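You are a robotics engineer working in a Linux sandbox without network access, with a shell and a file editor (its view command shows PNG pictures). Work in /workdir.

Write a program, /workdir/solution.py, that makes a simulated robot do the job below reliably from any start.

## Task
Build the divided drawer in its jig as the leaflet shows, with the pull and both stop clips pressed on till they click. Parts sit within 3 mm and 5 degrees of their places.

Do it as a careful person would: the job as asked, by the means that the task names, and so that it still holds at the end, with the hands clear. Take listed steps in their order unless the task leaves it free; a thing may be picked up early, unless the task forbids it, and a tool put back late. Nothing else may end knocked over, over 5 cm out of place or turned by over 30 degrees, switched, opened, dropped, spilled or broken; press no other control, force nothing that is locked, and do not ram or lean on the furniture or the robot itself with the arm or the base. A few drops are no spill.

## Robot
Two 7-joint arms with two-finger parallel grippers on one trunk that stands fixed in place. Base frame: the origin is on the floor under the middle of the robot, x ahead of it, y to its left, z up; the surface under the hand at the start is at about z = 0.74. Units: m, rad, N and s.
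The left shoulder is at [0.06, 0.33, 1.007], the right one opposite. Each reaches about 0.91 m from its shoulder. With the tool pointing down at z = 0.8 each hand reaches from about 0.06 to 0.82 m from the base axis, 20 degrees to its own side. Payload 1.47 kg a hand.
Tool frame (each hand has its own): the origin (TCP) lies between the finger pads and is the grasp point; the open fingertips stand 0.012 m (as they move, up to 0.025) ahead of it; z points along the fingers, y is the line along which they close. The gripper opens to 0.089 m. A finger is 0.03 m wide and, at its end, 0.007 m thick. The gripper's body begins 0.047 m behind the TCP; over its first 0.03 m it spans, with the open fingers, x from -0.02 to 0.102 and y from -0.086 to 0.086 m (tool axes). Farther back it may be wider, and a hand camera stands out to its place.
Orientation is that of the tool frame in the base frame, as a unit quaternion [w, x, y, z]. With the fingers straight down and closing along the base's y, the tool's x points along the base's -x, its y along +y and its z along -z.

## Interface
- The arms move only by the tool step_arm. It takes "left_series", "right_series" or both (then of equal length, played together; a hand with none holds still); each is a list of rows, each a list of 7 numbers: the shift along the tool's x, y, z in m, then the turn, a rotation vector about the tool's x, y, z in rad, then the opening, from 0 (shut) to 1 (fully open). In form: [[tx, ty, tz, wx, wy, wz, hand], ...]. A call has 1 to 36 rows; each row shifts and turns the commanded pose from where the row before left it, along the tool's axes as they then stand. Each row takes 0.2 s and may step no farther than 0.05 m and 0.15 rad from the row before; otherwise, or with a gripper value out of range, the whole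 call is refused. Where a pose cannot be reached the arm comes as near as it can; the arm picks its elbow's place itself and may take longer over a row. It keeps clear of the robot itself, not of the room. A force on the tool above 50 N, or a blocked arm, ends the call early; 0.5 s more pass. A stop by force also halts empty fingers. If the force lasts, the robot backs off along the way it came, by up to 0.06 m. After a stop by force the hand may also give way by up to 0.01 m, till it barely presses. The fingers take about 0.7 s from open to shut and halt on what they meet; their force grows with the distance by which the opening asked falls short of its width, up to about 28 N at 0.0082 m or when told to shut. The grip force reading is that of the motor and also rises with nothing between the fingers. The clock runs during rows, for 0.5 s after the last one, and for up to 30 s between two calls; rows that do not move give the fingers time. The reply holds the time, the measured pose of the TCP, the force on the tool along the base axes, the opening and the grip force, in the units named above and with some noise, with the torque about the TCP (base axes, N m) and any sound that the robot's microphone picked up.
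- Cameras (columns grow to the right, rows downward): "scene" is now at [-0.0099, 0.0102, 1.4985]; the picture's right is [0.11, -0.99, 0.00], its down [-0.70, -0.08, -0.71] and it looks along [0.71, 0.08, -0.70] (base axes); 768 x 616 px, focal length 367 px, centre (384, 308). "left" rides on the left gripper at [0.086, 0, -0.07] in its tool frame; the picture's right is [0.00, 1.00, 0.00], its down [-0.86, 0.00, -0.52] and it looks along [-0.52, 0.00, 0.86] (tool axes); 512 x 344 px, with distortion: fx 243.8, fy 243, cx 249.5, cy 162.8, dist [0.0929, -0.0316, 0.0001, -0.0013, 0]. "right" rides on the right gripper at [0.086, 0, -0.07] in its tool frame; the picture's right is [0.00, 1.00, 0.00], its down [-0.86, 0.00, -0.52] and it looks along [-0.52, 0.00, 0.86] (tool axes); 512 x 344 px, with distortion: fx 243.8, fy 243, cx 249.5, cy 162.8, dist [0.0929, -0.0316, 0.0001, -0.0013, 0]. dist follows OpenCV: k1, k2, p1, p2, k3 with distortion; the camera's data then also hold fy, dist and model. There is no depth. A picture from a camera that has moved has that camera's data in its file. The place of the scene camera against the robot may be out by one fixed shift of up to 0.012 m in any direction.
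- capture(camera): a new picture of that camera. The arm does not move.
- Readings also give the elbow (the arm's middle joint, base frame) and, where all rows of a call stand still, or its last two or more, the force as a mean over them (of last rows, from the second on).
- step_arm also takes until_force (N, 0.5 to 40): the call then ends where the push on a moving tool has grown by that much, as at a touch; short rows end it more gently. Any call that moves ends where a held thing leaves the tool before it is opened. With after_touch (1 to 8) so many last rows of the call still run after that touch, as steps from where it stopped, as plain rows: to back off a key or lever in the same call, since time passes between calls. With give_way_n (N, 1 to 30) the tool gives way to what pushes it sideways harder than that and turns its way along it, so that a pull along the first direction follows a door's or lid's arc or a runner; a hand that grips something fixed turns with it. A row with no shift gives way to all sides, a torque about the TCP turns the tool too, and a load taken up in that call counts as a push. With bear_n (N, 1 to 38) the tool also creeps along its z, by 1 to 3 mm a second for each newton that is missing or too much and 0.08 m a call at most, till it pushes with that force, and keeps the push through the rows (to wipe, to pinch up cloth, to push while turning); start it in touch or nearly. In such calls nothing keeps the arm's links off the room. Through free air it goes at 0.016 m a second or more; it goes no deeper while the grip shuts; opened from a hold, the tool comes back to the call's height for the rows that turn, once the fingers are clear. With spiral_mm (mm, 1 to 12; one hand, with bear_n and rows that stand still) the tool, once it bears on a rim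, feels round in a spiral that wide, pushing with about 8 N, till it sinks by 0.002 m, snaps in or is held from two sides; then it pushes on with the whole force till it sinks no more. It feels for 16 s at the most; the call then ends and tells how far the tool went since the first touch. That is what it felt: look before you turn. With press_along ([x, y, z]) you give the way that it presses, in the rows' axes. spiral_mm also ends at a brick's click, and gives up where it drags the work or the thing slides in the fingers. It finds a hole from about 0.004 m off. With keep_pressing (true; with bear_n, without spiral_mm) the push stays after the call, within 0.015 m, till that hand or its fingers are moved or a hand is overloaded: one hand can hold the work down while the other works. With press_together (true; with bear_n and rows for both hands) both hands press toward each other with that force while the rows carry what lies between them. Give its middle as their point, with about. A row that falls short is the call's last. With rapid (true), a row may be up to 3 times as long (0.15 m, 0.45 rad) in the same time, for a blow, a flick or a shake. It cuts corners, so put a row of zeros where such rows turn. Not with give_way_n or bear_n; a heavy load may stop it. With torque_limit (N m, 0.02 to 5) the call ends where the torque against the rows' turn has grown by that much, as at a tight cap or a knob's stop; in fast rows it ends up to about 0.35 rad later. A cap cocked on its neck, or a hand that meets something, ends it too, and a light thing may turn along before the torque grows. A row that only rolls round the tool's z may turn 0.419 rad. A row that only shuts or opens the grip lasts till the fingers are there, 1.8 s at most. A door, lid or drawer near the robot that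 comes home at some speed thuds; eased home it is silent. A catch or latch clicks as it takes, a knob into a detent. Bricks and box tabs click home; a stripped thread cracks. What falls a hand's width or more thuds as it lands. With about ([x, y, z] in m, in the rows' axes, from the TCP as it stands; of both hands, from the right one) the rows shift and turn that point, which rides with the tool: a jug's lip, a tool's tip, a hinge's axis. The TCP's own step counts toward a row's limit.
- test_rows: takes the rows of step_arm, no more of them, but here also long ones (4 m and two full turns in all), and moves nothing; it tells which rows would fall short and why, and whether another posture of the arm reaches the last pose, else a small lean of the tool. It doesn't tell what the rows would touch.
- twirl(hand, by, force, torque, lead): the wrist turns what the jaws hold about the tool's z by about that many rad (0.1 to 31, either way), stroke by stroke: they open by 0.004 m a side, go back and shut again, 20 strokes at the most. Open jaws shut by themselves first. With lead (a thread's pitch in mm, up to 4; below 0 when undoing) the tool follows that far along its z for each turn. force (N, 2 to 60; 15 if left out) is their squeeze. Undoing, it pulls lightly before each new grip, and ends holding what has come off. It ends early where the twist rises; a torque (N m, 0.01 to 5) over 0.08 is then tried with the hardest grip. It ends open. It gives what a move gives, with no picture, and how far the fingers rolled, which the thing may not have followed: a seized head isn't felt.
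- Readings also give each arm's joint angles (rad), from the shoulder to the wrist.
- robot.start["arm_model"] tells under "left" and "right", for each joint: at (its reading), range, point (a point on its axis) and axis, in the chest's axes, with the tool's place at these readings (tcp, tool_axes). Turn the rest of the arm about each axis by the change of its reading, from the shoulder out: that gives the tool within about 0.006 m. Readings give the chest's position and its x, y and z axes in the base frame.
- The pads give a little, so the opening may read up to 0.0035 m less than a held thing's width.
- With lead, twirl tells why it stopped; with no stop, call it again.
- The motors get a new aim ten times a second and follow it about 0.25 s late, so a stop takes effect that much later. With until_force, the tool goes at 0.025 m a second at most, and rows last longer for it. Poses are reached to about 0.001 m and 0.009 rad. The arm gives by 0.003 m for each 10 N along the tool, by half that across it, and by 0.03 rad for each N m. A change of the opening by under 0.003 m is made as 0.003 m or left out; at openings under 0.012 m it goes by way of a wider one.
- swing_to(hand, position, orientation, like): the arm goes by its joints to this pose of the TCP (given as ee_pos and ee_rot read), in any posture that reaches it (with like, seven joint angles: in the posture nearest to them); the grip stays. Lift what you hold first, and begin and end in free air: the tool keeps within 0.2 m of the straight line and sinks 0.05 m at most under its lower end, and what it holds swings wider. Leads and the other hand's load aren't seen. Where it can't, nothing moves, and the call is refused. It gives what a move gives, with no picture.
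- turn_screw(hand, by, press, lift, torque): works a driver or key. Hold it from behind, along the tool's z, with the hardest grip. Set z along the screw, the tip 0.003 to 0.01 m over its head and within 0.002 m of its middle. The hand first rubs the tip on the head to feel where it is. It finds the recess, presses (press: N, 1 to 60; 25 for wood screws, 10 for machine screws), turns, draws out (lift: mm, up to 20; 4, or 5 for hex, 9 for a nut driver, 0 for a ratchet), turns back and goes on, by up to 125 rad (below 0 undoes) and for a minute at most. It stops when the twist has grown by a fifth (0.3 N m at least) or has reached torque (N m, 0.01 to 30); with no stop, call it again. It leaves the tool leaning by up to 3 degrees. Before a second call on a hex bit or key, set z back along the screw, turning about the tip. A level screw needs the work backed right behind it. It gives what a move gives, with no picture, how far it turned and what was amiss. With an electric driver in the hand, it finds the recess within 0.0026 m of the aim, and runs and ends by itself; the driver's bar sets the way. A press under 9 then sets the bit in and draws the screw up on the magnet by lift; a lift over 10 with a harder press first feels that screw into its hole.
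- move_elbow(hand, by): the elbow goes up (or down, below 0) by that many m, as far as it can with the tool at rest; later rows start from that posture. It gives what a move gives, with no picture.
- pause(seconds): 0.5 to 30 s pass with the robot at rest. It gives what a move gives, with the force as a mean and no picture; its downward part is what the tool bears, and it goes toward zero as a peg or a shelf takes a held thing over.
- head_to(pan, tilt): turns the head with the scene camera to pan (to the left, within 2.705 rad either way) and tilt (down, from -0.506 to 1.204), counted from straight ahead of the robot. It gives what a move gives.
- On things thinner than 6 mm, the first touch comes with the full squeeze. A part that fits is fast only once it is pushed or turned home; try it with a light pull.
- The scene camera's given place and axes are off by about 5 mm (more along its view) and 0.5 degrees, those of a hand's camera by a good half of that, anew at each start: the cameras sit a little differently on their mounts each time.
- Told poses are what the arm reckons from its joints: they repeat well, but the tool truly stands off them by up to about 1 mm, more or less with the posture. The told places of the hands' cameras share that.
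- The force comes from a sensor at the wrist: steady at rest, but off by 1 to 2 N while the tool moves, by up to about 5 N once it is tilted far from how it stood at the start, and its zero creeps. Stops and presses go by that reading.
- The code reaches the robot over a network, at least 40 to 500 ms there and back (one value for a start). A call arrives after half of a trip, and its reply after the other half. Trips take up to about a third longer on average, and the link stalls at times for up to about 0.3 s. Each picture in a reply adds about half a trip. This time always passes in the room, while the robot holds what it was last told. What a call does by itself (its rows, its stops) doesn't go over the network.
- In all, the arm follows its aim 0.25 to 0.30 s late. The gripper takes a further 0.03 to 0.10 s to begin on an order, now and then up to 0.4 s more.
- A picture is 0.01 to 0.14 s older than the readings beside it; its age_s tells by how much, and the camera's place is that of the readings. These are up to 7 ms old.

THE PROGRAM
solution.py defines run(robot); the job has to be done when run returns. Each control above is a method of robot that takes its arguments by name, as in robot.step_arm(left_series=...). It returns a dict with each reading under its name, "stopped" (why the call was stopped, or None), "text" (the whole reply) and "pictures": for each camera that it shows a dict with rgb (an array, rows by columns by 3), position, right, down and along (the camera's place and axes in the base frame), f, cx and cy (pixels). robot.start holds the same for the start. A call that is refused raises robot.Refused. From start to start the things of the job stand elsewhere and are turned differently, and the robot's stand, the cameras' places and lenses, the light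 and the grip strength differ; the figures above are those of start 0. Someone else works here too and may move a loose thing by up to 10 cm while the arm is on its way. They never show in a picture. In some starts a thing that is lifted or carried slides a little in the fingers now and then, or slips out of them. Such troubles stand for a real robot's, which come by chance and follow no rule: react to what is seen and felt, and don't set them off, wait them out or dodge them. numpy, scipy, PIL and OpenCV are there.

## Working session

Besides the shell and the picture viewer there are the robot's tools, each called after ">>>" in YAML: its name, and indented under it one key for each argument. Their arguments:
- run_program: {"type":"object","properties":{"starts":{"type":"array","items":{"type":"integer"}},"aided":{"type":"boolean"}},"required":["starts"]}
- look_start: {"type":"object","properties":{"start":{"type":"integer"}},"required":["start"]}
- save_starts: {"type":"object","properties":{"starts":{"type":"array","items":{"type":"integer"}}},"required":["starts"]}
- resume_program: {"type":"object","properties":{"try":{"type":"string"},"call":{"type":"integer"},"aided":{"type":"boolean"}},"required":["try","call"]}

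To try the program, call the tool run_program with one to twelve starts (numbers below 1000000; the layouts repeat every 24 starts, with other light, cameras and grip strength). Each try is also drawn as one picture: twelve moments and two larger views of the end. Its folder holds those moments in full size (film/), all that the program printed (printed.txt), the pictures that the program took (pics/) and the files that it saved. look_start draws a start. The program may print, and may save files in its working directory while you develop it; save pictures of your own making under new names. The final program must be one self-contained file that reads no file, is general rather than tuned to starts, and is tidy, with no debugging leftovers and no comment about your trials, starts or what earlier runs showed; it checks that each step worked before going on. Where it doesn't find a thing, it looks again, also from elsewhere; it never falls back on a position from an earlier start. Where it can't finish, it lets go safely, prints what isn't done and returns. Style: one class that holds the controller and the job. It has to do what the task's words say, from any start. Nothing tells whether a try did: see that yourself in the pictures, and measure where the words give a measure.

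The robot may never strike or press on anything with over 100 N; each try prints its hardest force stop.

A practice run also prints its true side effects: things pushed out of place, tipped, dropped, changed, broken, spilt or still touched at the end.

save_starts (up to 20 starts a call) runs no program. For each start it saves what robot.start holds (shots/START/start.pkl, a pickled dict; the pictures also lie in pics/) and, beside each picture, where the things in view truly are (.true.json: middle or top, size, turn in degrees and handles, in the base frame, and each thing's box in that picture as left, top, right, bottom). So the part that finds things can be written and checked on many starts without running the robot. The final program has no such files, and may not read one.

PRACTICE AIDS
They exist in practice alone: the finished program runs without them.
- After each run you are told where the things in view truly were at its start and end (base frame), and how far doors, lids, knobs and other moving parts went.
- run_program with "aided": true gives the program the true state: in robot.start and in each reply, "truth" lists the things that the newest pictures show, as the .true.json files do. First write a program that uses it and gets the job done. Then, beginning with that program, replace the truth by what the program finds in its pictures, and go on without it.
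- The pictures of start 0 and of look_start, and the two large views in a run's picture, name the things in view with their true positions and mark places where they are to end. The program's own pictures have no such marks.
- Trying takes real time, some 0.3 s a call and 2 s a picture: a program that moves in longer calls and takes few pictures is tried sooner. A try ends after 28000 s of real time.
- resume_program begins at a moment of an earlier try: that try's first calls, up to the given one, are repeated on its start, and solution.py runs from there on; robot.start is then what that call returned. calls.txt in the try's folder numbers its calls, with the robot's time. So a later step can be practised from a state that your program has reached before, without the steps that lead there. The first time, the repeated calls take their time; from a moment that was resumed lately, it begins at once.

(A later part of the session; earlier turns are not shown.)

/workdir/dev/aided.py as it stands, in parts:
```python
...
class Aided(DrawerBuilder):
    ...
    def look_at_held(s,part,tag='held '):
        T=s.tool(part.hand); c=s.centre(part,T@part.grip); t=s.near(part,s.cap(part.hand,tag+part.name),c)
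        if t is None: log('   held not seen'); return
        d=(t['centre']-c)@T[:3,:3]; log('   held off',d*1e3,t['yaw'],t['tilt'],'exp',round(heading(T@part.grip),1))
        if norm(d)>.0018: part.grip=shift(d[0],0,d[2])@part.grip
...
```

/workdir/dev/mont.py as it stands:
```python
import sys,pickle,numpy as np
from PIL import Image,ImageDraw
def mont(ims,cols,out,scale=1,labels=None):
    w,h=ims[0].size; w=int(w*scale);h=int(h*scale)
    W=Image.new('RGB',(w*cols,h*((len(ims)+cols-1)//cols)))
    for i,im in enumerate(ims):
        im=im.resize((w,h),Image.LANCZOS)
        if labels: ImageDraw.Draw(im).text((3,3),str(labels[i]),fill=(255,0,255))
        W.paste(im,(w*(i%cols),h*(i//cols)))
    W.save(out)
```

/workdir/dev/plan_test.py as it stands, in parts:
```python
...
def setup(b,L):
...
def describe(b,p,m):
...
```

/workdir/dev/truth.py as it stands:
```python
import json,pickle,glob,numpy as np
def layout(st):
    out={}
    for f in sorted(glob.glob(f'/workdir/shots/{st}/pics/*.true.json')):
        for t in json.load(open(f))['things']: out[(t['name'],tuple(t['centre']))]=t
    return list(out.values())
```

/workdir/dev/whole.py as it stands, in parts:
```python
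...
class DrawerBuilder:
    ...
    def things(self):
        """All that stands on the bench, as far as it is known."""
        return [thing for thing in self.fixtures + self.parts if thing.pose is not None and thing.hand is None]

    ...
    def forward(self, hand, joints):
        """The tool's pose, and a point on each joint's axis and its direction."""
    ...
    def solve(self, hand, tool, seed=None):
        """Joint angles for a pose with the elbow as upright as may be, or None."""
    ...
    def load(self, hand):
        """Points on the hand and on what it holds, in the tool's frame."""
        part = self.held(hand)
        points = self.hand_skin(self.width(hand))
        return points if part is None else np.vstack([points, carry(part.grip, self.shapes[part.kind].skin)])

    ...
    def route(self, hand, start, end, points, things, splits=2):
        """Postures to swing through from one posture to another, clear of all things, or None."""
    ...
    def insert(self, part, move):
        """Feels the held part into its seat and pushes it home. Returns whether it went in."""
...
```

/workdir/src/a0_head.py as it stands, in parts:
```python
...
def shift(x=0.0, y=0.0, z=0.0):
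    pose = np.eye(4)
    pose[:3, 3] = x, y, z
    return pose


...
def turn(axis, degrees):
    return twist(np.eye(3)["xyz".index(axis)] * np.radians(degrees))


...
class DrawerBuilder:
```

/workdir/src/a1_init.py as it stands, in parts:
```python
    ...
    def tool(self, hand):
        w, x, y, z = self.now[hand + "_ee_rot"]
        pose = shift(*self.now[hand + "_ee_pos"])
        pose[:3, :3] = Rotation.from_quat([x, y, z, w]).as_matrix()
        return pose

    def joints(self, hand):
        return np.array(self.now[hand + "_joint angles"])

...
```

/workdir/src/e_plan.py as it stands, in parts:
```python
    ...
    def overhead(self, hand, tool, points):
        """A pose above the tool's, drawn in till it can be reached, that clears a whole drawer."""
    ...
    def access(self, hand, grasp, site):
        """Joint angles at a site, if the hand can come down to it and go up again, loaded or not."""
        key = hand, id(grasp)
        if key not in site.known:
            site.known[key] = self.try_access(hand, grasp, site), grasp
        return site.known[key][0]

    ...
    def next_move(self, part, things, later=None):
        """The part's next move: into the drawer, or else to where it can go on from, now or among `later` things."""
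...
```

View /workdir/runs/015_start18/film/11_340s.png

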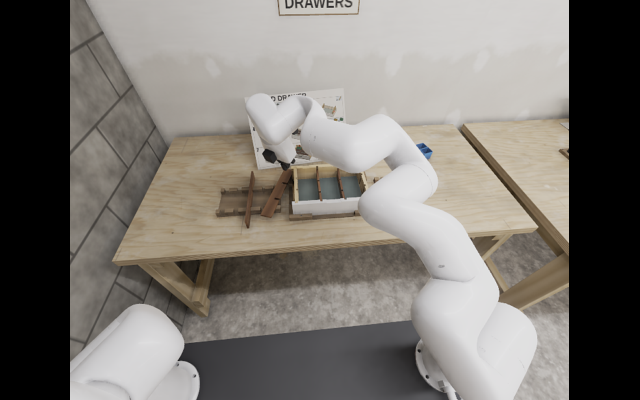

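```bash
cd /workdir; grep -h 'held off' runs/015_start{9,18,3}/log.txt | awk '{print}' | grep -v 'zzz' | sed 's/   held off//' | awk '{printf "%s ;", $0} END{print ""}' | cut -c1-3000; grep ' pic ' runs/015_start9/log.txt | awk '{printf "%s:%s %s %s %s|", $3,substr($4,1,1),$5,$6,$7}'; cat dev/m.py; python3 dev/m.py runs/015_start9 1-12 3 1
```

```text
 [-0.4  0.1  0.5] -90.0 18 exp 90.1 ; [0.1 0.5 0.6] -90.0 18 exp 90.1 ; [ 0.2 -0.2 -0.3] -90.0 0 exp -90.0 ; [-0.3 -0.1 -0.3] -90.0 0 exp -90.0 ; [ 0.2  0.  -0.7] 0.0 0 exp -180.0 ; [-0.1  0.  -1.1] 0.0 0 exp -180.0 ; [ 0.3  0.  -0.5] 180.0 0 exp -0.2 ; [ 0.7 -0.1 -0.3] 180.0 0 exp -0.2 ; [ 0.4 -0.2  0.3] 0.0 0 exp 0.0 ; [0.  0.4 0.1] 0.0 0 exp 0.0 ; [-0.1 -0.1  0.1] 0.0 0 exp 0.1 ; [ 0.1 -0.1  0.2] 0.0 0 exp 0.1 ; [ 0.1 -0.6  0.2] 90.0 0 exp 89.8 ; [ 0.1 -0.2 -0.2] 90.0 0 exp 89.8 ; [0.3 0.2 0.1] -90.0 0 exp -89.9 ; [ 0.   0.  -0.2] -90.0 0 exp -89.8 ; [ 0.2 -0.1 -0.1] 90.0 0 exp 89.9 ; [ 0.  -0.4 -0.4] 90.0 0 exp 89.9 ; [-0.6  0.   0.1] -90.0 0 exp -90.2 ; [-0.9  0.3 -0.5] -90.0 0 exp -90.2 ; [ 2.8 -0.5  4.8] -149.0 0 exp -150.0 ; [0.3 0.5 0.2] -90.0 0 exp -90.2 ; [ 1.   0.1 -0. ] -90.0 0 exp -90.2 ; [ 0.1 -0.3  0.1] -90.0 0 exp -90.2 ; [ 0.2  0.  -0.2] -90.0 0 exp -90.2 ; [ 0.9 -0.   0.6] 180.0 119 exp 179.7 ; [-0.5  0.   0.5] 90.0 20 exp 90.0 ; [ 0.5 -0.3  0.4] 90.0 0 exp 90.1 ; [ 0.3 -0.1 -0.1] 90.0 0 exp 90.1 ; [0.2 0.  0.7] 180.0 20 exp -179.9 ; [-0.5  0.1 -0.2] -90.0 0 exp -90.0 ; [-0.4  0.3 -0.4] -90.0 0 exp -90.0 ; [ 0.4  0.  -0. ] -90.0 8 exp 90.0 ; [ 0.4  0.1 -0.6] -90.0 8 exp 90.0 ; [-0.3 -0.2  0.1] -90.0 0 exp -90.0 ; [-0.4 -0.2 -0.4] -90.0 0 exp -90.0 ; [-0.1 -0.5 -0.2] 0.0 0 exp 179.9 ; [-0.3 -0.3 -0.6] 0.0 0 exp 179.9 ; [ 0.2  0.1 -0.4] -180.0 0 exp 0.1 ; [-0.6  0.1 -0.3] -180.0 0 exp 0.1 ; [-0.  -0.5  0.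 ] 0.0 0 exp 0.0 ; [ 0.1 -0.4  0.2] 0.0 0 exp -0.0 ; [-0.2  0.4 -0.1] 0.0 0 exp -0.2 ; [ 0.3 -0.1  0.3] 0.0 0 exp -0.2 ; [-0.8 -0.4 -0.3] -90.0 0 exp 89.8 ; [-0.6  0.   3.7] -90.0 0 exp 89.8 ; [-0.3 -0.1 -0.2] -90.0 0 exp -89.9 ; [ 0.1  0.  -0.2] -90.0 0 exp -89.9 ; [0.1 0.  0.3] 0.0 0 exp -180.0 ; [-0.   0.5 -0.6] 0.0 0 exp -180.0 ; [ 1.8 -0.2 -0.2] 180.0 1 exp -0.1 ; [-0.3  0.1 -0.5] 180.0 1 exp -0.1 ; [ 0.  -0.1  0. ] 0.0 0 exp 0.1 ; [ 0.1 -0.3 -0.2] 0.0 0 exp 0.2 ; [-0.3 -0.6  0.3] 0.0 0 exp 0.2 ; [-0.2 -1.  -0.2] 0.0 0 exp 0.2 ; [ 0.3 -0.5  0.1] -90.0 0 exp -90.2 ; [-0.9 -0.2  0.1] -90.0 0 exp -90.2 ; [-0.  -0.  -0.4] -90.0 0 exp -90.0 ; [-0.3 -0.7  0.1] -90.0 0 exp -90.0 ; [  8.8 513.9 104.4] 24.0 0 exp 90.0 ; [  8.8 514.4  78.8] 24.0 0 exp 90.0 ; [ 0.9  0.7 -0.4] 90.0 0 exp 90.0 ; [1.  0.8 0.1] 90.0 0 exp 90.0 ; [-0.5  0.7  3.6] 90.0 0 exp 89.8 ; [ 0.3  0.4 -1. ] 90.0 0 exp 89.8 ; [0.  0.9 0.9] -90.0 0 exp -90.3 ; [-0.1  0.9  0.4] -90.0 0 exp -90.2 ;
0:s parked  |1:r felt0  |2:r w50  |3:r w20  |4:r felt1  |5:r felt2  |6:r felt3  |7:r rack  |8:l felt0  |9:l w50  |10:l w20  |11:l felt1  |12:l felt3  |13:l rack  |14:l at back |15:l held back |16:l seat back |17:l done back |18:l at front |19:l held front |20:l seat front |21:l done front |22:r at left side|23:r held left side|24:r seat left side|25:r done left side|26:r at right side|27:r held right side|28:r seat right side|29:r done right side|30:r at right short|31:r held right short|32:r seat right short|33:r done right short|34:l at left short|35:l held left short|36:l seat left short|37:l done left short|38:r at far long|39:r held far long|40:r seat far long|41:r done far long|42:l at near long|43:l held near long|44:l seat near long|45:l done near long|46:r at green bin|47:r held green bin|48:r seat green bin|49:r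 done green bin|50:r at yellow bin|51:r held yellow bin|52:r seat yellow bin|53:r done yellow bin|54:r at blue bin|55:r held blue bin|56:r at blue bin|57:r held blue bin|58:r seat blue bin|59:r done blue bin|60:r at pull |61:r held pull |62:r seat pull |63:r done pull |64:r at left clip|65:r held left clip|66:l at left clip|67:l held left clip|68:l at left clip|69:l held left clip|70:l seat left clip|71:l done left clip|72:r at right clip|73:r held right clip|74:r at right clip|75:r held right clip|76:r seat right clip|77:r done right clip|78:s end  |import sys,glob; sys.path.insert(0,'/workdir/dev')
from mont import *
r=sys.argv[1].split(':')
d=sorted(glob.glob('/workdir/runs/%03d_%s'%(int(r[0]),'start'+r[1] if len(r)>1 else '*')))[0]
p=pickle.load(open(d+'/pics.pkl','rb'))
if isinstance(p,dict): p=p['pics']
def parse(s):
    o=[]
    for a in s.split(','):
        if '-' in a[1:]: x,y=a.split('-'); o+=range(int(x),min(int(y)+1,len(p)))
        else: o.append(int(a))
    return o
idx=parse(sys.argv[2]) if len(sys.argv)>2 and sys.argv[2]!='all' else range(len(p))
cols=int(sys.argv[3]) if len(sys.argv)>3 else 3
sc=float(sys.argv[4]) if len(sys.argv)>4 else 1
mont([Image.fromarray(p[i]['rgb']).resize((512,344)) if p[i]['cam']=='scene' else Image.fromarray(p[i]['rgb']) for i in idx],cols,'/workdir/dev/a.png',sc,[f'{i} '+p[i]['tag'] for i in idx])
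print(len(p))Traceback (most recent call last):
  File "/workdir/dev/m.py", line 4, in <module>
    d=sorted(glob.glob('/workdir/runs/%03d_%s'%(int(r[0]),'start'+r[1] if len(r)>1 else '*')))[0]
                                                ~~~^^^^^^
ValueError: invalid literal for int() with base 10: 'runs/015_start9'
```

```bash
cd /workdir; python3 dev/m.py 15:9 1-4,14-21 3 1
```

```text
79
```

View /workdir/dev/a.png

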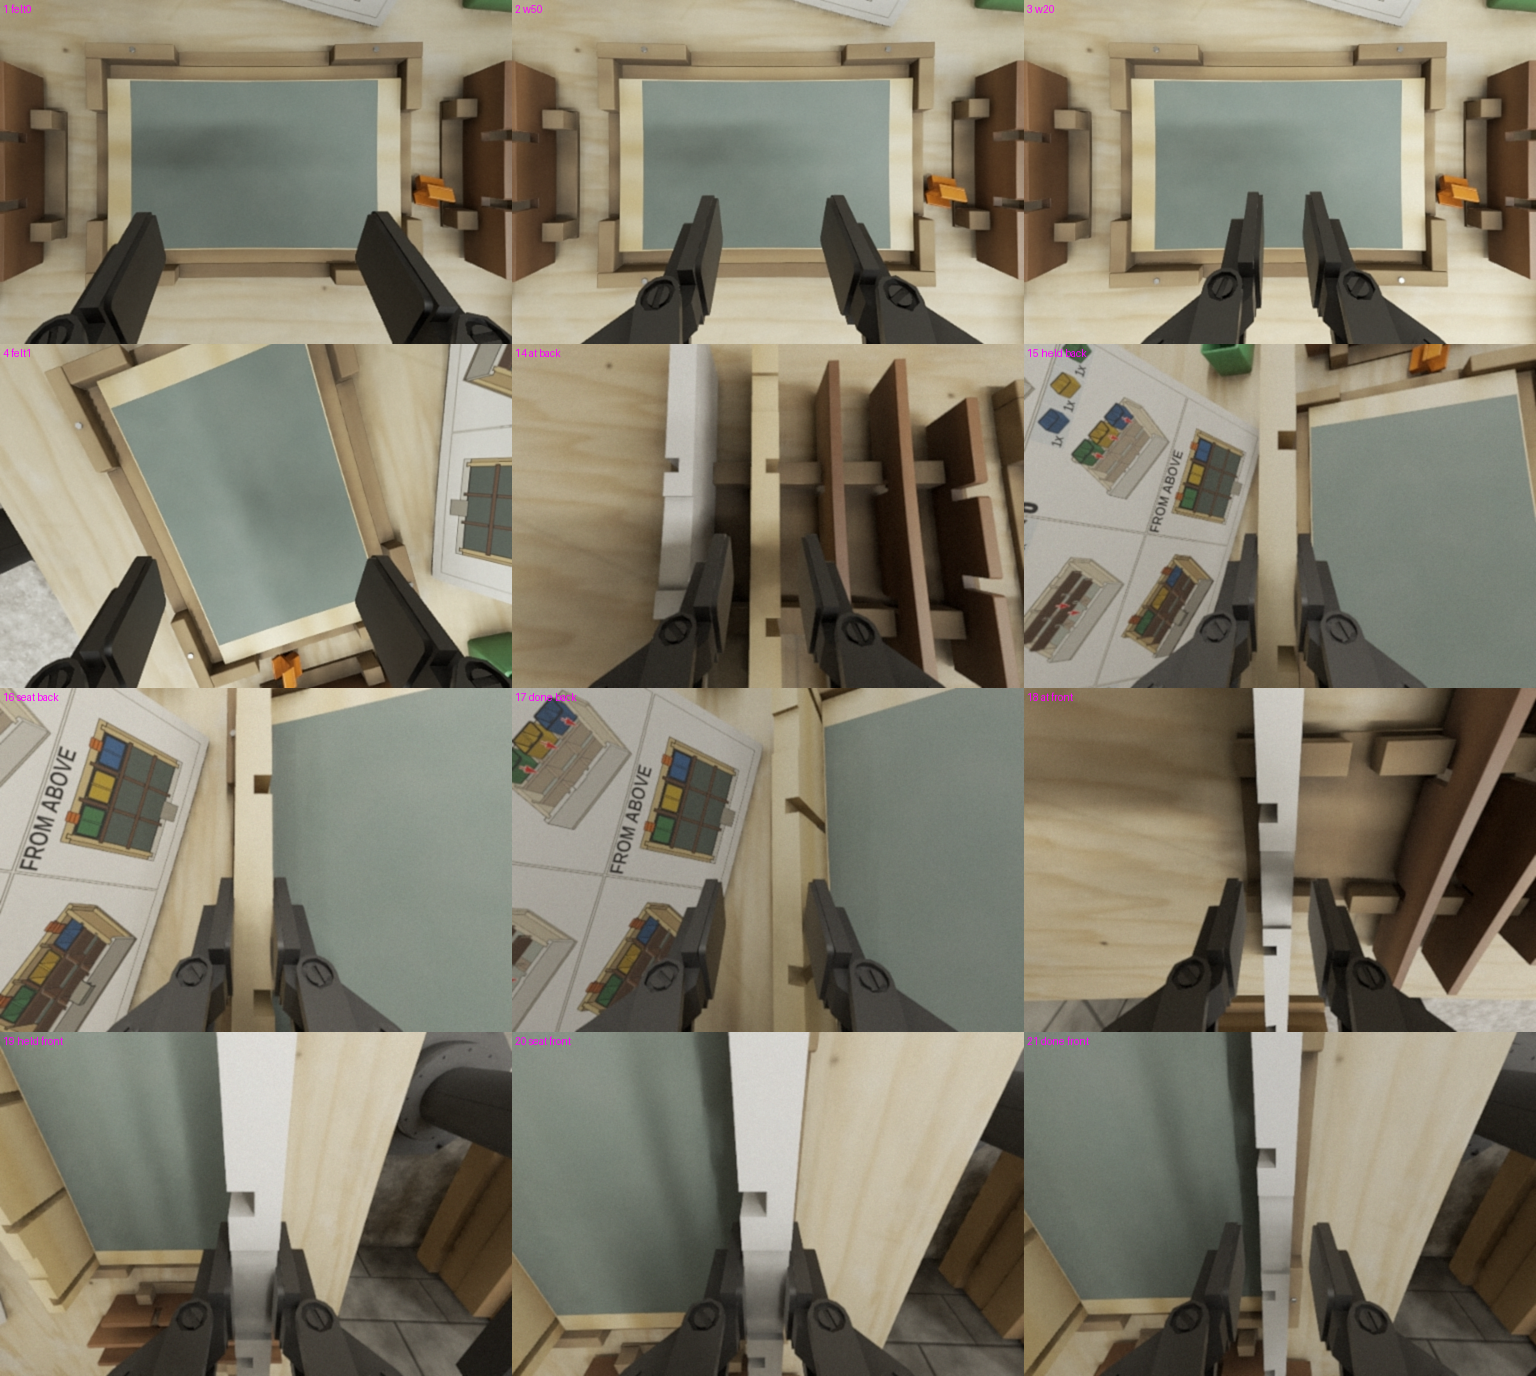

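```bash
cd /workdir; cat dev/plan_test.py; cat > dev/t.py <<'E'
import sys; sys.path.insert(0,'/workdir/dev')
from harness import *
import plan_test as PT
np.set_printoptions(precision=2)
class R:
    Refused=KeyError
for st in range(28):
    s0=pickle.load(open(f'/workdir/shots/{st}/start.pkl','rb')); r=R(); r.start=s0
    b=DrawerBuilder(r); PT.setup(b,PT.layout(st%24))
    o=[]
    for hand in HANDS:
        side = 1 if hand == "left" else -1
        pose = shift(*b.arms[hand].shoulder + [0.14, 0.22 * side, 0.045]) @ turn("z", 20 * side) @ turn("x", 180)
        e=b.solve(hand,pose); rt=b.route(hand,b.joints(hand),e,b.load(hand),b.things())
        o+=[b.tool(hand)[:3,3],b.joints(hand)[[0,2,4,6]],rt and len(rt)]
    print(st,*o)
print(e)
E
python3 dev/t.py; tail -3 runs/015_start3/calls.txt | cut -c1-400
```

```text
import sys,time; sys.path.insert(0,'/workdir/dev')
from truth import *; import build
globals().update(build.load())
def from_truth(b,t):
    kind=t['name'].replace('drawer ','').replace('stop ','').replace('edge ','')
    c=np.array(t['centre']); yaw=t['yaw']
    if kind=='clip': return kind,shift(*c)@turn('z',yaw)@turn('x',t['tilt'])@shift(z=-0.014)
    if kind in('back','side'): yaw+=180
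    return kind,shift(c[0],c[1],t['foot_top_z'][0])@turn('z',yaw)
def setup(b,L):
    J=np.array([t for t in L if t['name']=='drawer front'][0]['centre'])+[.01,-.415,0]; J[2]=.74
    b.jig=b.add_fixture('jig',shift(*J)); b.add_fixture('bottom',shift(*J)); b.add_fixture('felt',shift(*J))
    lf=[t for t in L if t['name']=='drawer leaflet']
    c,yaw=(lf[0]['centre'],lf[0]['yaw']) if lf else (J+[.28,0.05,0],-90)
    b.add_fixture('leaflet',shift(c[0],c[1],.74)@turn('z',yaw)@shift(y=-.0965)@turn('x',-29))
    pool=[from_truth(b,t) for t in L if t['name'] not in('drawer leaflet','drawer bottom')]
    for p in b.parts:
        c=[i for i,(k,T) in enumerate(pool) if k==p.kind]
        key={'left side':lambda T:-T[1,3],'right short divider':lambda T:T[1,3],'far long divider':lambda T:T[1,3],'left clip':lambda T:-T[1,3]}.get(p.name,lambda T:0)
        i=min(c,key=lambda i:key(pool[i][1])); p.pose=pool.pop(i)[1]
        if p.kind in PANELS: b.add_fixture('rack',shift(x=J[0]-p.pose[0,3]-(.01 if p.pose[1,3]>J[1] else 0))@p.pose)
    g=np.array([(x,y) for x in np.arange(-.24,.38,.01) for y in np.arange(-.68,.7,.01)])
    b.bare=np.c_[g+J[:2],np.minimum(np.minimum(g[:,0]+.24,.38-g[:,0]),np.minimum(g[:,1]+.68,.7-g[:,1]))]
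def describe(b,p,m):
    T=p.pose@m.grasp.approach; G=m.goal.pose@m.grasp.pose
    ln=lambda T:int(round(np.degrees(np.arccos(min(1,-T[2,2])))*np.sign(T[2,0]+1e-9)))
    s=f"{m.hand[0].upper()}{ln(T)}"
    if p.kind in PANELS:
        o=(m.grasp.pose[:3,3]+0.015*m.grasp.pose[:3,2])[0]
        if abs(o)>.012:s+=f"o{o*1e3:.0f}"
    if not np.allclose(m.grasp.approach,m.grasp.pose): s+='skew'
    if m.goal.slant: s+=f"s{m.goal.slant}"
    if not m.final: s+=f">{ln(G)}w{m.grasp.width*1e3:.0f}@{(G-b.jig.pose)[0,3]*1e3:.0f},{(G-b.jig.pose)[1,3]*1e3:.0f}"
    return s
if __name__=='drawer' or True:
  if len(sys.argv)>1 and sys.argv[0].endswith('plan_test.py'):
    for st in map(int,sys.argv[1:]):
        b=DrawerBuilder(Record(start=pickle.load(open(f'/workdir/shots/{st}/start.pkl','rb')))); setup(b,layout(st)); out=[];t0=time.time()
        for p in b.parts[8:]:
            later=b.things_before(p)
            if not b.next_move(p,later):
                m=b.next_move(p,b.things(),later)
                out.append('EARLY(%s %s)'%(p.name,describe(b,p,m) if m else 'NONE'))
                if m: p.pose=m.goal.rest
        for p in b.parts:
            o=[]
            for k in range(4):
                m=b.next_move(p,b.things())
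                if not m: o.append('NONE'); break
                o.append(describe(b,p,m))
                if m.final: break
                p.pose=m.goal.rest
            p.pose=b.jig.pose@p.place; out.append('+'.join(o))
        print(st,b.jig.pose[:2,3].round(2),'%.0fs'%(time.time()-t0),' '.join(out),flush=True)
0 [0.41 0.21 1.05] [ 0.66 -0.27 -0.1  -2.71] 1 [ 0.43 -0.16  1.01] [ 1.45 -0.9  -0.31 -2.45] 1
1 [0.49 0.12 1.04] [ 0.36  0.1  -0.   -2.68] 1 [ 0.43 -0.32  1.  ] [ 1.21 -0.95 -0.55 -2.62] 1
2 [0.43 0.16 1.05] [ 0.7  -0.24 -0.06 -2.67] 1 [ 0.56 -0.24  0.99] [-1.06  1.56 -0.63 -2.51] 3
3 [0.47 0.16 0.98] [ 0.57 -0.17 -0.02 -2.73] 1 [ 0.44 -0.15  1.05] [ 1.51 -0.9  -0.3  -2.44] 1
4 [0.44 0.14 1.06] [ 0.76 -0.28 -0.05 -2.64] 1 [ 0.48 -0.23  1.01] [ 1.71 -1.19 -0.6  -2.41] 1
5 [0.47 0.24 1.03] [ 1.31 -0.95 -0.31 -2.66] 1 [ 0.42 -0.2   1.09] [ 1.45 -0.82 -0.38 -2.42] 1
6 [0.44 0.13 1.01] [ 0.71 -0.22 -0.04 -2.63] 1 [ 0.43 -0.17  1.05] [ 1.48 -0.88 -0.34 -2.43] 1
7 [0.47 0.23 0.99] [ 1.42 -1.06 -0.35 -2.62] 1 [ 0.42 -0.19  1.04] [ 1.44 -0.85 -0.39 -2.42] 1
8 [0.34 0.62 1.02] [-0.67 -0.12 -0.03  2.38] 1 [ 0.44 -0.13  1.04] [ 1.02 -0.5  -0.09 -2.59] 1
9 [0.48 0.63 1.  ] [-0.31 -0.34  0.05  2.48] 1 [ 0.32 -0.64  0.99] [-0.8  -0.07 -0.02  2.29] 1
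10 [0.46 0.2  1.06] [ 1.19 -0.75 -0.21 -2.64] 1 [ 0.42 -0.2   1.04] [ 1.42 -0.84 -0.41 -2.41] 1
11 [0.49 0.61 1.  ] [-0.25 -0.34  0.05  2.54] 1 [ 0.3  -0.65  1.03] [-0.44 -0.43 -0.12  2.32] 1
12 [0.45 0.12 0.98] [ 0.56 -0.05 -0.01 -2.63] 1 [ 0.43 -0.28  1.07] [ 1.51 -0.91 -0.62 -2.4 ] 1
13 [0.53 0.25 0.98] [-1.19  1.77 -0.83 -2.36] None [ 0.54 -0.22  0.99] [-1.    1.35 -0.27 -2.71] 1
14 [0.38 0.1  1.06] [ 0.89 -0.23 -0.07 -2.46] 1 [ 0.43 -0.18  1.08] [ 1.46 -0.84 -0.34 -2.44] 1
15 [0.33 0.62 1.06] [-0.49 -0.29 -0.08  2.39] 1 [ 0.37 -0.58  1.08] [-0.55 -0.1  -0.03  2.5 ] 1
16 [0.42 0.2  1.09] [ 1.11 -0.61 -0.23 -2.57] 1 [ 0.4  -0.23  1.08] [ 1.35 -0.76 -0.43 -2.42] 1
17 [0.41 0.53 1.08] [-1.15  0.53  0.16  2.47] 1 [ 0.43 -0.32  1.  ] [ 1.19 -0.93 -0.55 -2.63] 1
18 [0.45 0.12 1.03] [ 0.72 -0.2  -0.03 -2.62] 1 [ 0.46 -0.38  1.01] [-1.03  0.79  0.28  2.77] 1
19 [0.45 0.12 0.99] [ 0.52 -0.02 -0.   -2.63] 1 [ 0.52 -0.26  1.  ] [-1.4   1.72 -0.39 -2.67] 3
20 [0.44 0.15 1.07] [ 0.7  -0.23 -0.05 -2.66] 1 [ 0.43 -0.16  1.07] [ 1.48 -0.87 -0.31 -2.44] 1
21 [0.47 0.65 1.  ] [-0.62 -0.05  0.01  2.47] 1 [ 0.33 -0.63  1.05] [-0.76 -0.07 -0.02  2.32] 1
22 [0.39 0.06 1.07] [ 0.65  0.03  0.01 -2.46] 1 [ 0.45 -0.29  1.04] [ 1.12 -0.83 -0.35 -2.72] 1
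23 [0.45 0.12 1.02] [ 0.71 -0.2  -0.03 -2.62] 1 [ 0.47 -0.36  0.98] [ 1.31 -1.14 -0.61 -2.71] 1
24 [0.43 0.18 1.03] [ 0.68 -0.26 -0.08 -2.69] 1 [ 0.43 -0.16  1.05] [ 1.49 -0.89 -0.32 -2.44] 1
25 [0.46 0.06 1.01] [ 0.48  0.12 -0.   -2.55] 1 [ 0.39 -0.25  1.06] [ 1.3  -0.74 -0.46 -2.43] 1
26 [0.44 0.13 1.02] [ 0.85 -0.34 -0.06 -2.62] 1 [ 0.33 -0.62  1.02] [-0.18 -0.56 -0.17  2.47] 1
27 [0.48 0.24 0.99] [ 1.58 -1.17 -0.48 -2.53] 1 [ 0.41 -0.21  1.06] [ 1.39 -0.8  -0.4  -2.42] 1
[-1.   -0.76 -0.01  2.43 -0.    1.47 -0.65]
345 536.3 s step_arm
346 537.9 s step_arm
347 539.5 s step_arm
```

```bash
cd /workdir; cat > dev/t.py <<'E'
import sys; sys.path.insert(0,'/workdir/dev')
from harness import *
import plan_test as PT
np.set_printoptions(precision=2)
d=pickle.load(open('runs/015_start3/pics.pkl','rb')); p=d['pics'][63]
class R: Refused=KeyError
r=R(); r.start=d['start']; b=DrawerBuilder(r); PT.setup(b,PT.layout(3)); b.now=p['now']
for t,w in zip(b.fixtures+b.parts,p['world']): t.pose=w[2]
part=b.parts[12]; m=b.next_move(part,b.things()); print(PT.describe(b,part,m))
h=m.hand; print(b.joints(h)); q1=b.access(h,m.grasp,m.goal); print(q1)
part.hand=h; part.grip=inv(m.grasp.pose); b.now=dict(b.now); b.now[h+'_grip_width']=.013
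T0=shift(z=.07)@b.tool(h); q0=b.solve(h,T0,b.joints(h)); print(q0)
above = shift(z=m.goal.rise) @ m.goal.pose @ inv(part.grip); T1=b.overhead(h, shift(z=0.01) @ above, b.load(h)); e=b.solve(h,T1,q1); print(T1,e)
rt=b.route(h,q0,e,b.load(h),b.things()); print(np.array(rt))
for q in np.linspace(q0,rt[0],8): T,P,_=b.forward(h,q); print(T[:3,3],T[:3,2],T[:3,0],P[3],P[4])
print(b.arms[h].limits)
E
python3 dev/t.py
```

```text
R45>45w14@143,-249
[ 0.31 -0.14 -0.05  2.81  1.64  0.62 -2.45]
[ 0.37  0.56 -0.01  2.4   0.44 -0.62 -0.1 ]
[ 0.25 -0.42 -0.    2.85  1.3   0.65 -2.05]
[[ 0.71 -0.    0.71  0.6 ]
 [ 0.   -1.   -0.   -0.22]
 [ 0.71  0.   -0.71  0.89]
 [ 0.    0.    0.    1.  ]] [ 0.45  0.25 -0.    2.37  0.98 -0.38 -0.62]
[[ 0.45  0.25 -0.    2.37  0.98 -0.38 -0.62]]
[ 0.38 -0.16  0.89] [ 0.24  0.67 -0.71] [0.24 0.66 0.71] [-0.01 -0.35  1.3 ] [ 0.26 -0.28  1.09]
[ 0.41 -0.18  0.88] [ 0.3   0.56 -0.77] [0.41 0.65 0.63] [ 0.02 -0.34  1.3 ] [ 0.28 -0.27  1.08]
[ 0.44 -0.19  0.87] [ 0.35  0.45 -0.82] [0.55 0.6  0.57] [ 0.04 -0.33  1.3 ] [ 0.3  -0.25  1.08]
[ 0.48 -0.21  0.87] [ 0.42  0.35 -0.84] [0.67 0.51 0.54] [ 0.07 -0.33  1.3 ] [ 0.32 -0.24  1.07]
[ 0.51 -0.22  0.87] [ 0.48  0.24 -0.84] [0.74 0.4  0.54] [ 0.1  -0.32  1.3 ] [ 0.34 -0.22  1.06]
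[ 0.54 -0.22  0.87] [ 0.56  0.15 -0.82] [0.77 0.27 0.58] [ 0.12 -0.3   1.3 ] [ 0.36 -0.21  1.05]
[ 0.57 -0.22  0.88] [ 0.63  0.07 -0.77] [0.76 0.13 0.63] [ 0.15 -0.29  1.29] [ 0.37 -0.19  1.04]
[ 0.6  -0.22  0.89] [ 0.71  0.   -0.71] [ 0.71 -0.    0.71] [ 0.17 -0.28  1.28] [ 0.39 -0.17  1.02]
[[-2.96 -1.93 -2.96  0.04 -2.96 -1.57 -2.96]
 [ 2.96  1.97  2.96  3.07  2.96  3.02  2.96]]
```

```bash
cd /workdir; cat dev/why.py | head -50; cat dev/truth.py; python3 - <<'E'
import sys; sys.path.insert(0,'dev')
from truth import *
import numpy as np
for st in (3,9,11,18,21):
    L=layout(st); J=np.array([t for t in L if t['name']=='drawer front'][0]['centre'])+[.01,-.415,0]
    print(st,J[:2].round(3),[( (np.array(t['centre'])-J)[:2].round(3).tolist(),t['yaw'],t['tilt']) for t in L if t['name']=='stop clip'])
E
ls shots/11 shots/11/pics
```

```text
import sys; sys.path.insert(0,'/workdir/dev')
from plan_test import *
from collections import Counter
def why(self, hand, grasp, site):
        tool = site.pose @ (grasp.approach if site.rest is None else grasp.pose)
        above = shift(z=site.rise) @ tool
        if self.slack(hand, tool)<0: return 'slack'
        if self.slack(hand, above) < 0: return 'slackup'
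        opened, shut = self.hand_skin(grasp.opening), self.hand_skin(grasp.width)
        def who(P,ths,m): return ','.join(t.name for t in ths if self.gaps(P,[t],0.01).min()<m)
        w=who(carry(tool, opened), site.things,.0018) or who(carry(tool, shut), site.others,.0012)
        if w: return 'gap '+w
        joints = self.solve(hand, tool)
        if joints is None: return 'ik'
        if not self.is_clear(hand, joints, tool, opened, site.things, 0.0018): return 'arm'
        loaded = np.vstack([opened, carry(inv(grasp.pose), self.shapes[site.part.kind].skin)])
        top = self.overhead(hand, above, loaded)
        raised = self.solve(hand, top, joints)
        if raised is None or np.abs(raised - joints).max() > 0.9: return 'raise'
        for share in (0.3, 0.6, 1):
            pose = shift(*(top - above)[:3, 3] * share) @ above
            if not self.is_clear(hand, raised, pose, loaded, site.others, 0.005): return 'lift '+who(carry(pose,loaded),site.others,.005)
        return 'ok'
for arg in sys.argv[1:]:
    st,i=map(int,arg.split(':'))
    b=DrawerBuilder(Record(start=pickle.load(open(f'/workdir/shots/{st}/start.pkl','rb')))); setup(b,layout(st))
    for p in b.parts[:i]: p.pose=b.jig.pose@p.place
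    p=b.parts[i]; th=[t for t in b.things() if t is not p]
    print('==',st,p.name,(p.pose-b.jig.pose)[:2,3].round(3),round(heading(p.pose)),'jig',b.jig.pose[:2,3].round(2),'leaf',[((t.pose-b.jig.pose)[:2,3].round(3)) for t in th if t.kind=='leaflet'])
    s=b.site(p,p.pose,th); G=b.grasps(p,p.pose)
    for h in HANDS:
        print(' pick',h,Counter(why(b,h,g,s) for g in G).most_common(7))
        print(' seat',h,Counter(why(b,h,g,x) for g in b.grasps(p,np.eye(4)) if g.final for x in b.seats(p,th)).most_common(7))
    if p.kind in PANELS:
      for h in HANDS:
        C=Counter((why(b,h,g,s),why(b,h,g,x)) for g in G for x in b.seats(p,th))
        print(' both',h,[(k,v) for k,v in C.most_common() if 'ok' in k])
      print(b.next_move(p,b.things()) is not None)
import json,pickle,glob,numpy as np
def layout(st):
    out={}
    for f in sorted(glob.glob(f'/workdir/shots/{st}/pics/*.true.json')):
        for t in json.load(open(f))['things']: out[(t['name'],tuple(t['centre']))]=t
    return list(out.values())
3 [0.46 0.03] [([-0.078, -0.185], 70.0, 119), ([-0.175, -0.218], -91.0, 119)]
9 [ 0.71 -0.07] [([0.135, -0.502], -106.0, 119), ([-0.027, -0.183], 79.0, 119)]
11 [ 0.71 -0.07] [([0.081, -0.179], 89.0, 119), ([-0.176, -0.278], -164.0, 119)]
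18 [ 0.66 -0.12] [([-0.011, -0.18], 86.0, 119), ([-0.142, -0.158], 105.0, 119)]
21 [ 0.66 -0.02] [([0.087, -0.181], -105.0, 99), ([-0.19, -0.402], -79.0, 119)]
shots/11:
pics
start.pkl

shots/11/pics:
000_left.json
000_left.png
000_left.true.json
000_right.json
000_right.png
000_right.true.json
000_scene.json
000_scene.png
000_scene.true.json
```

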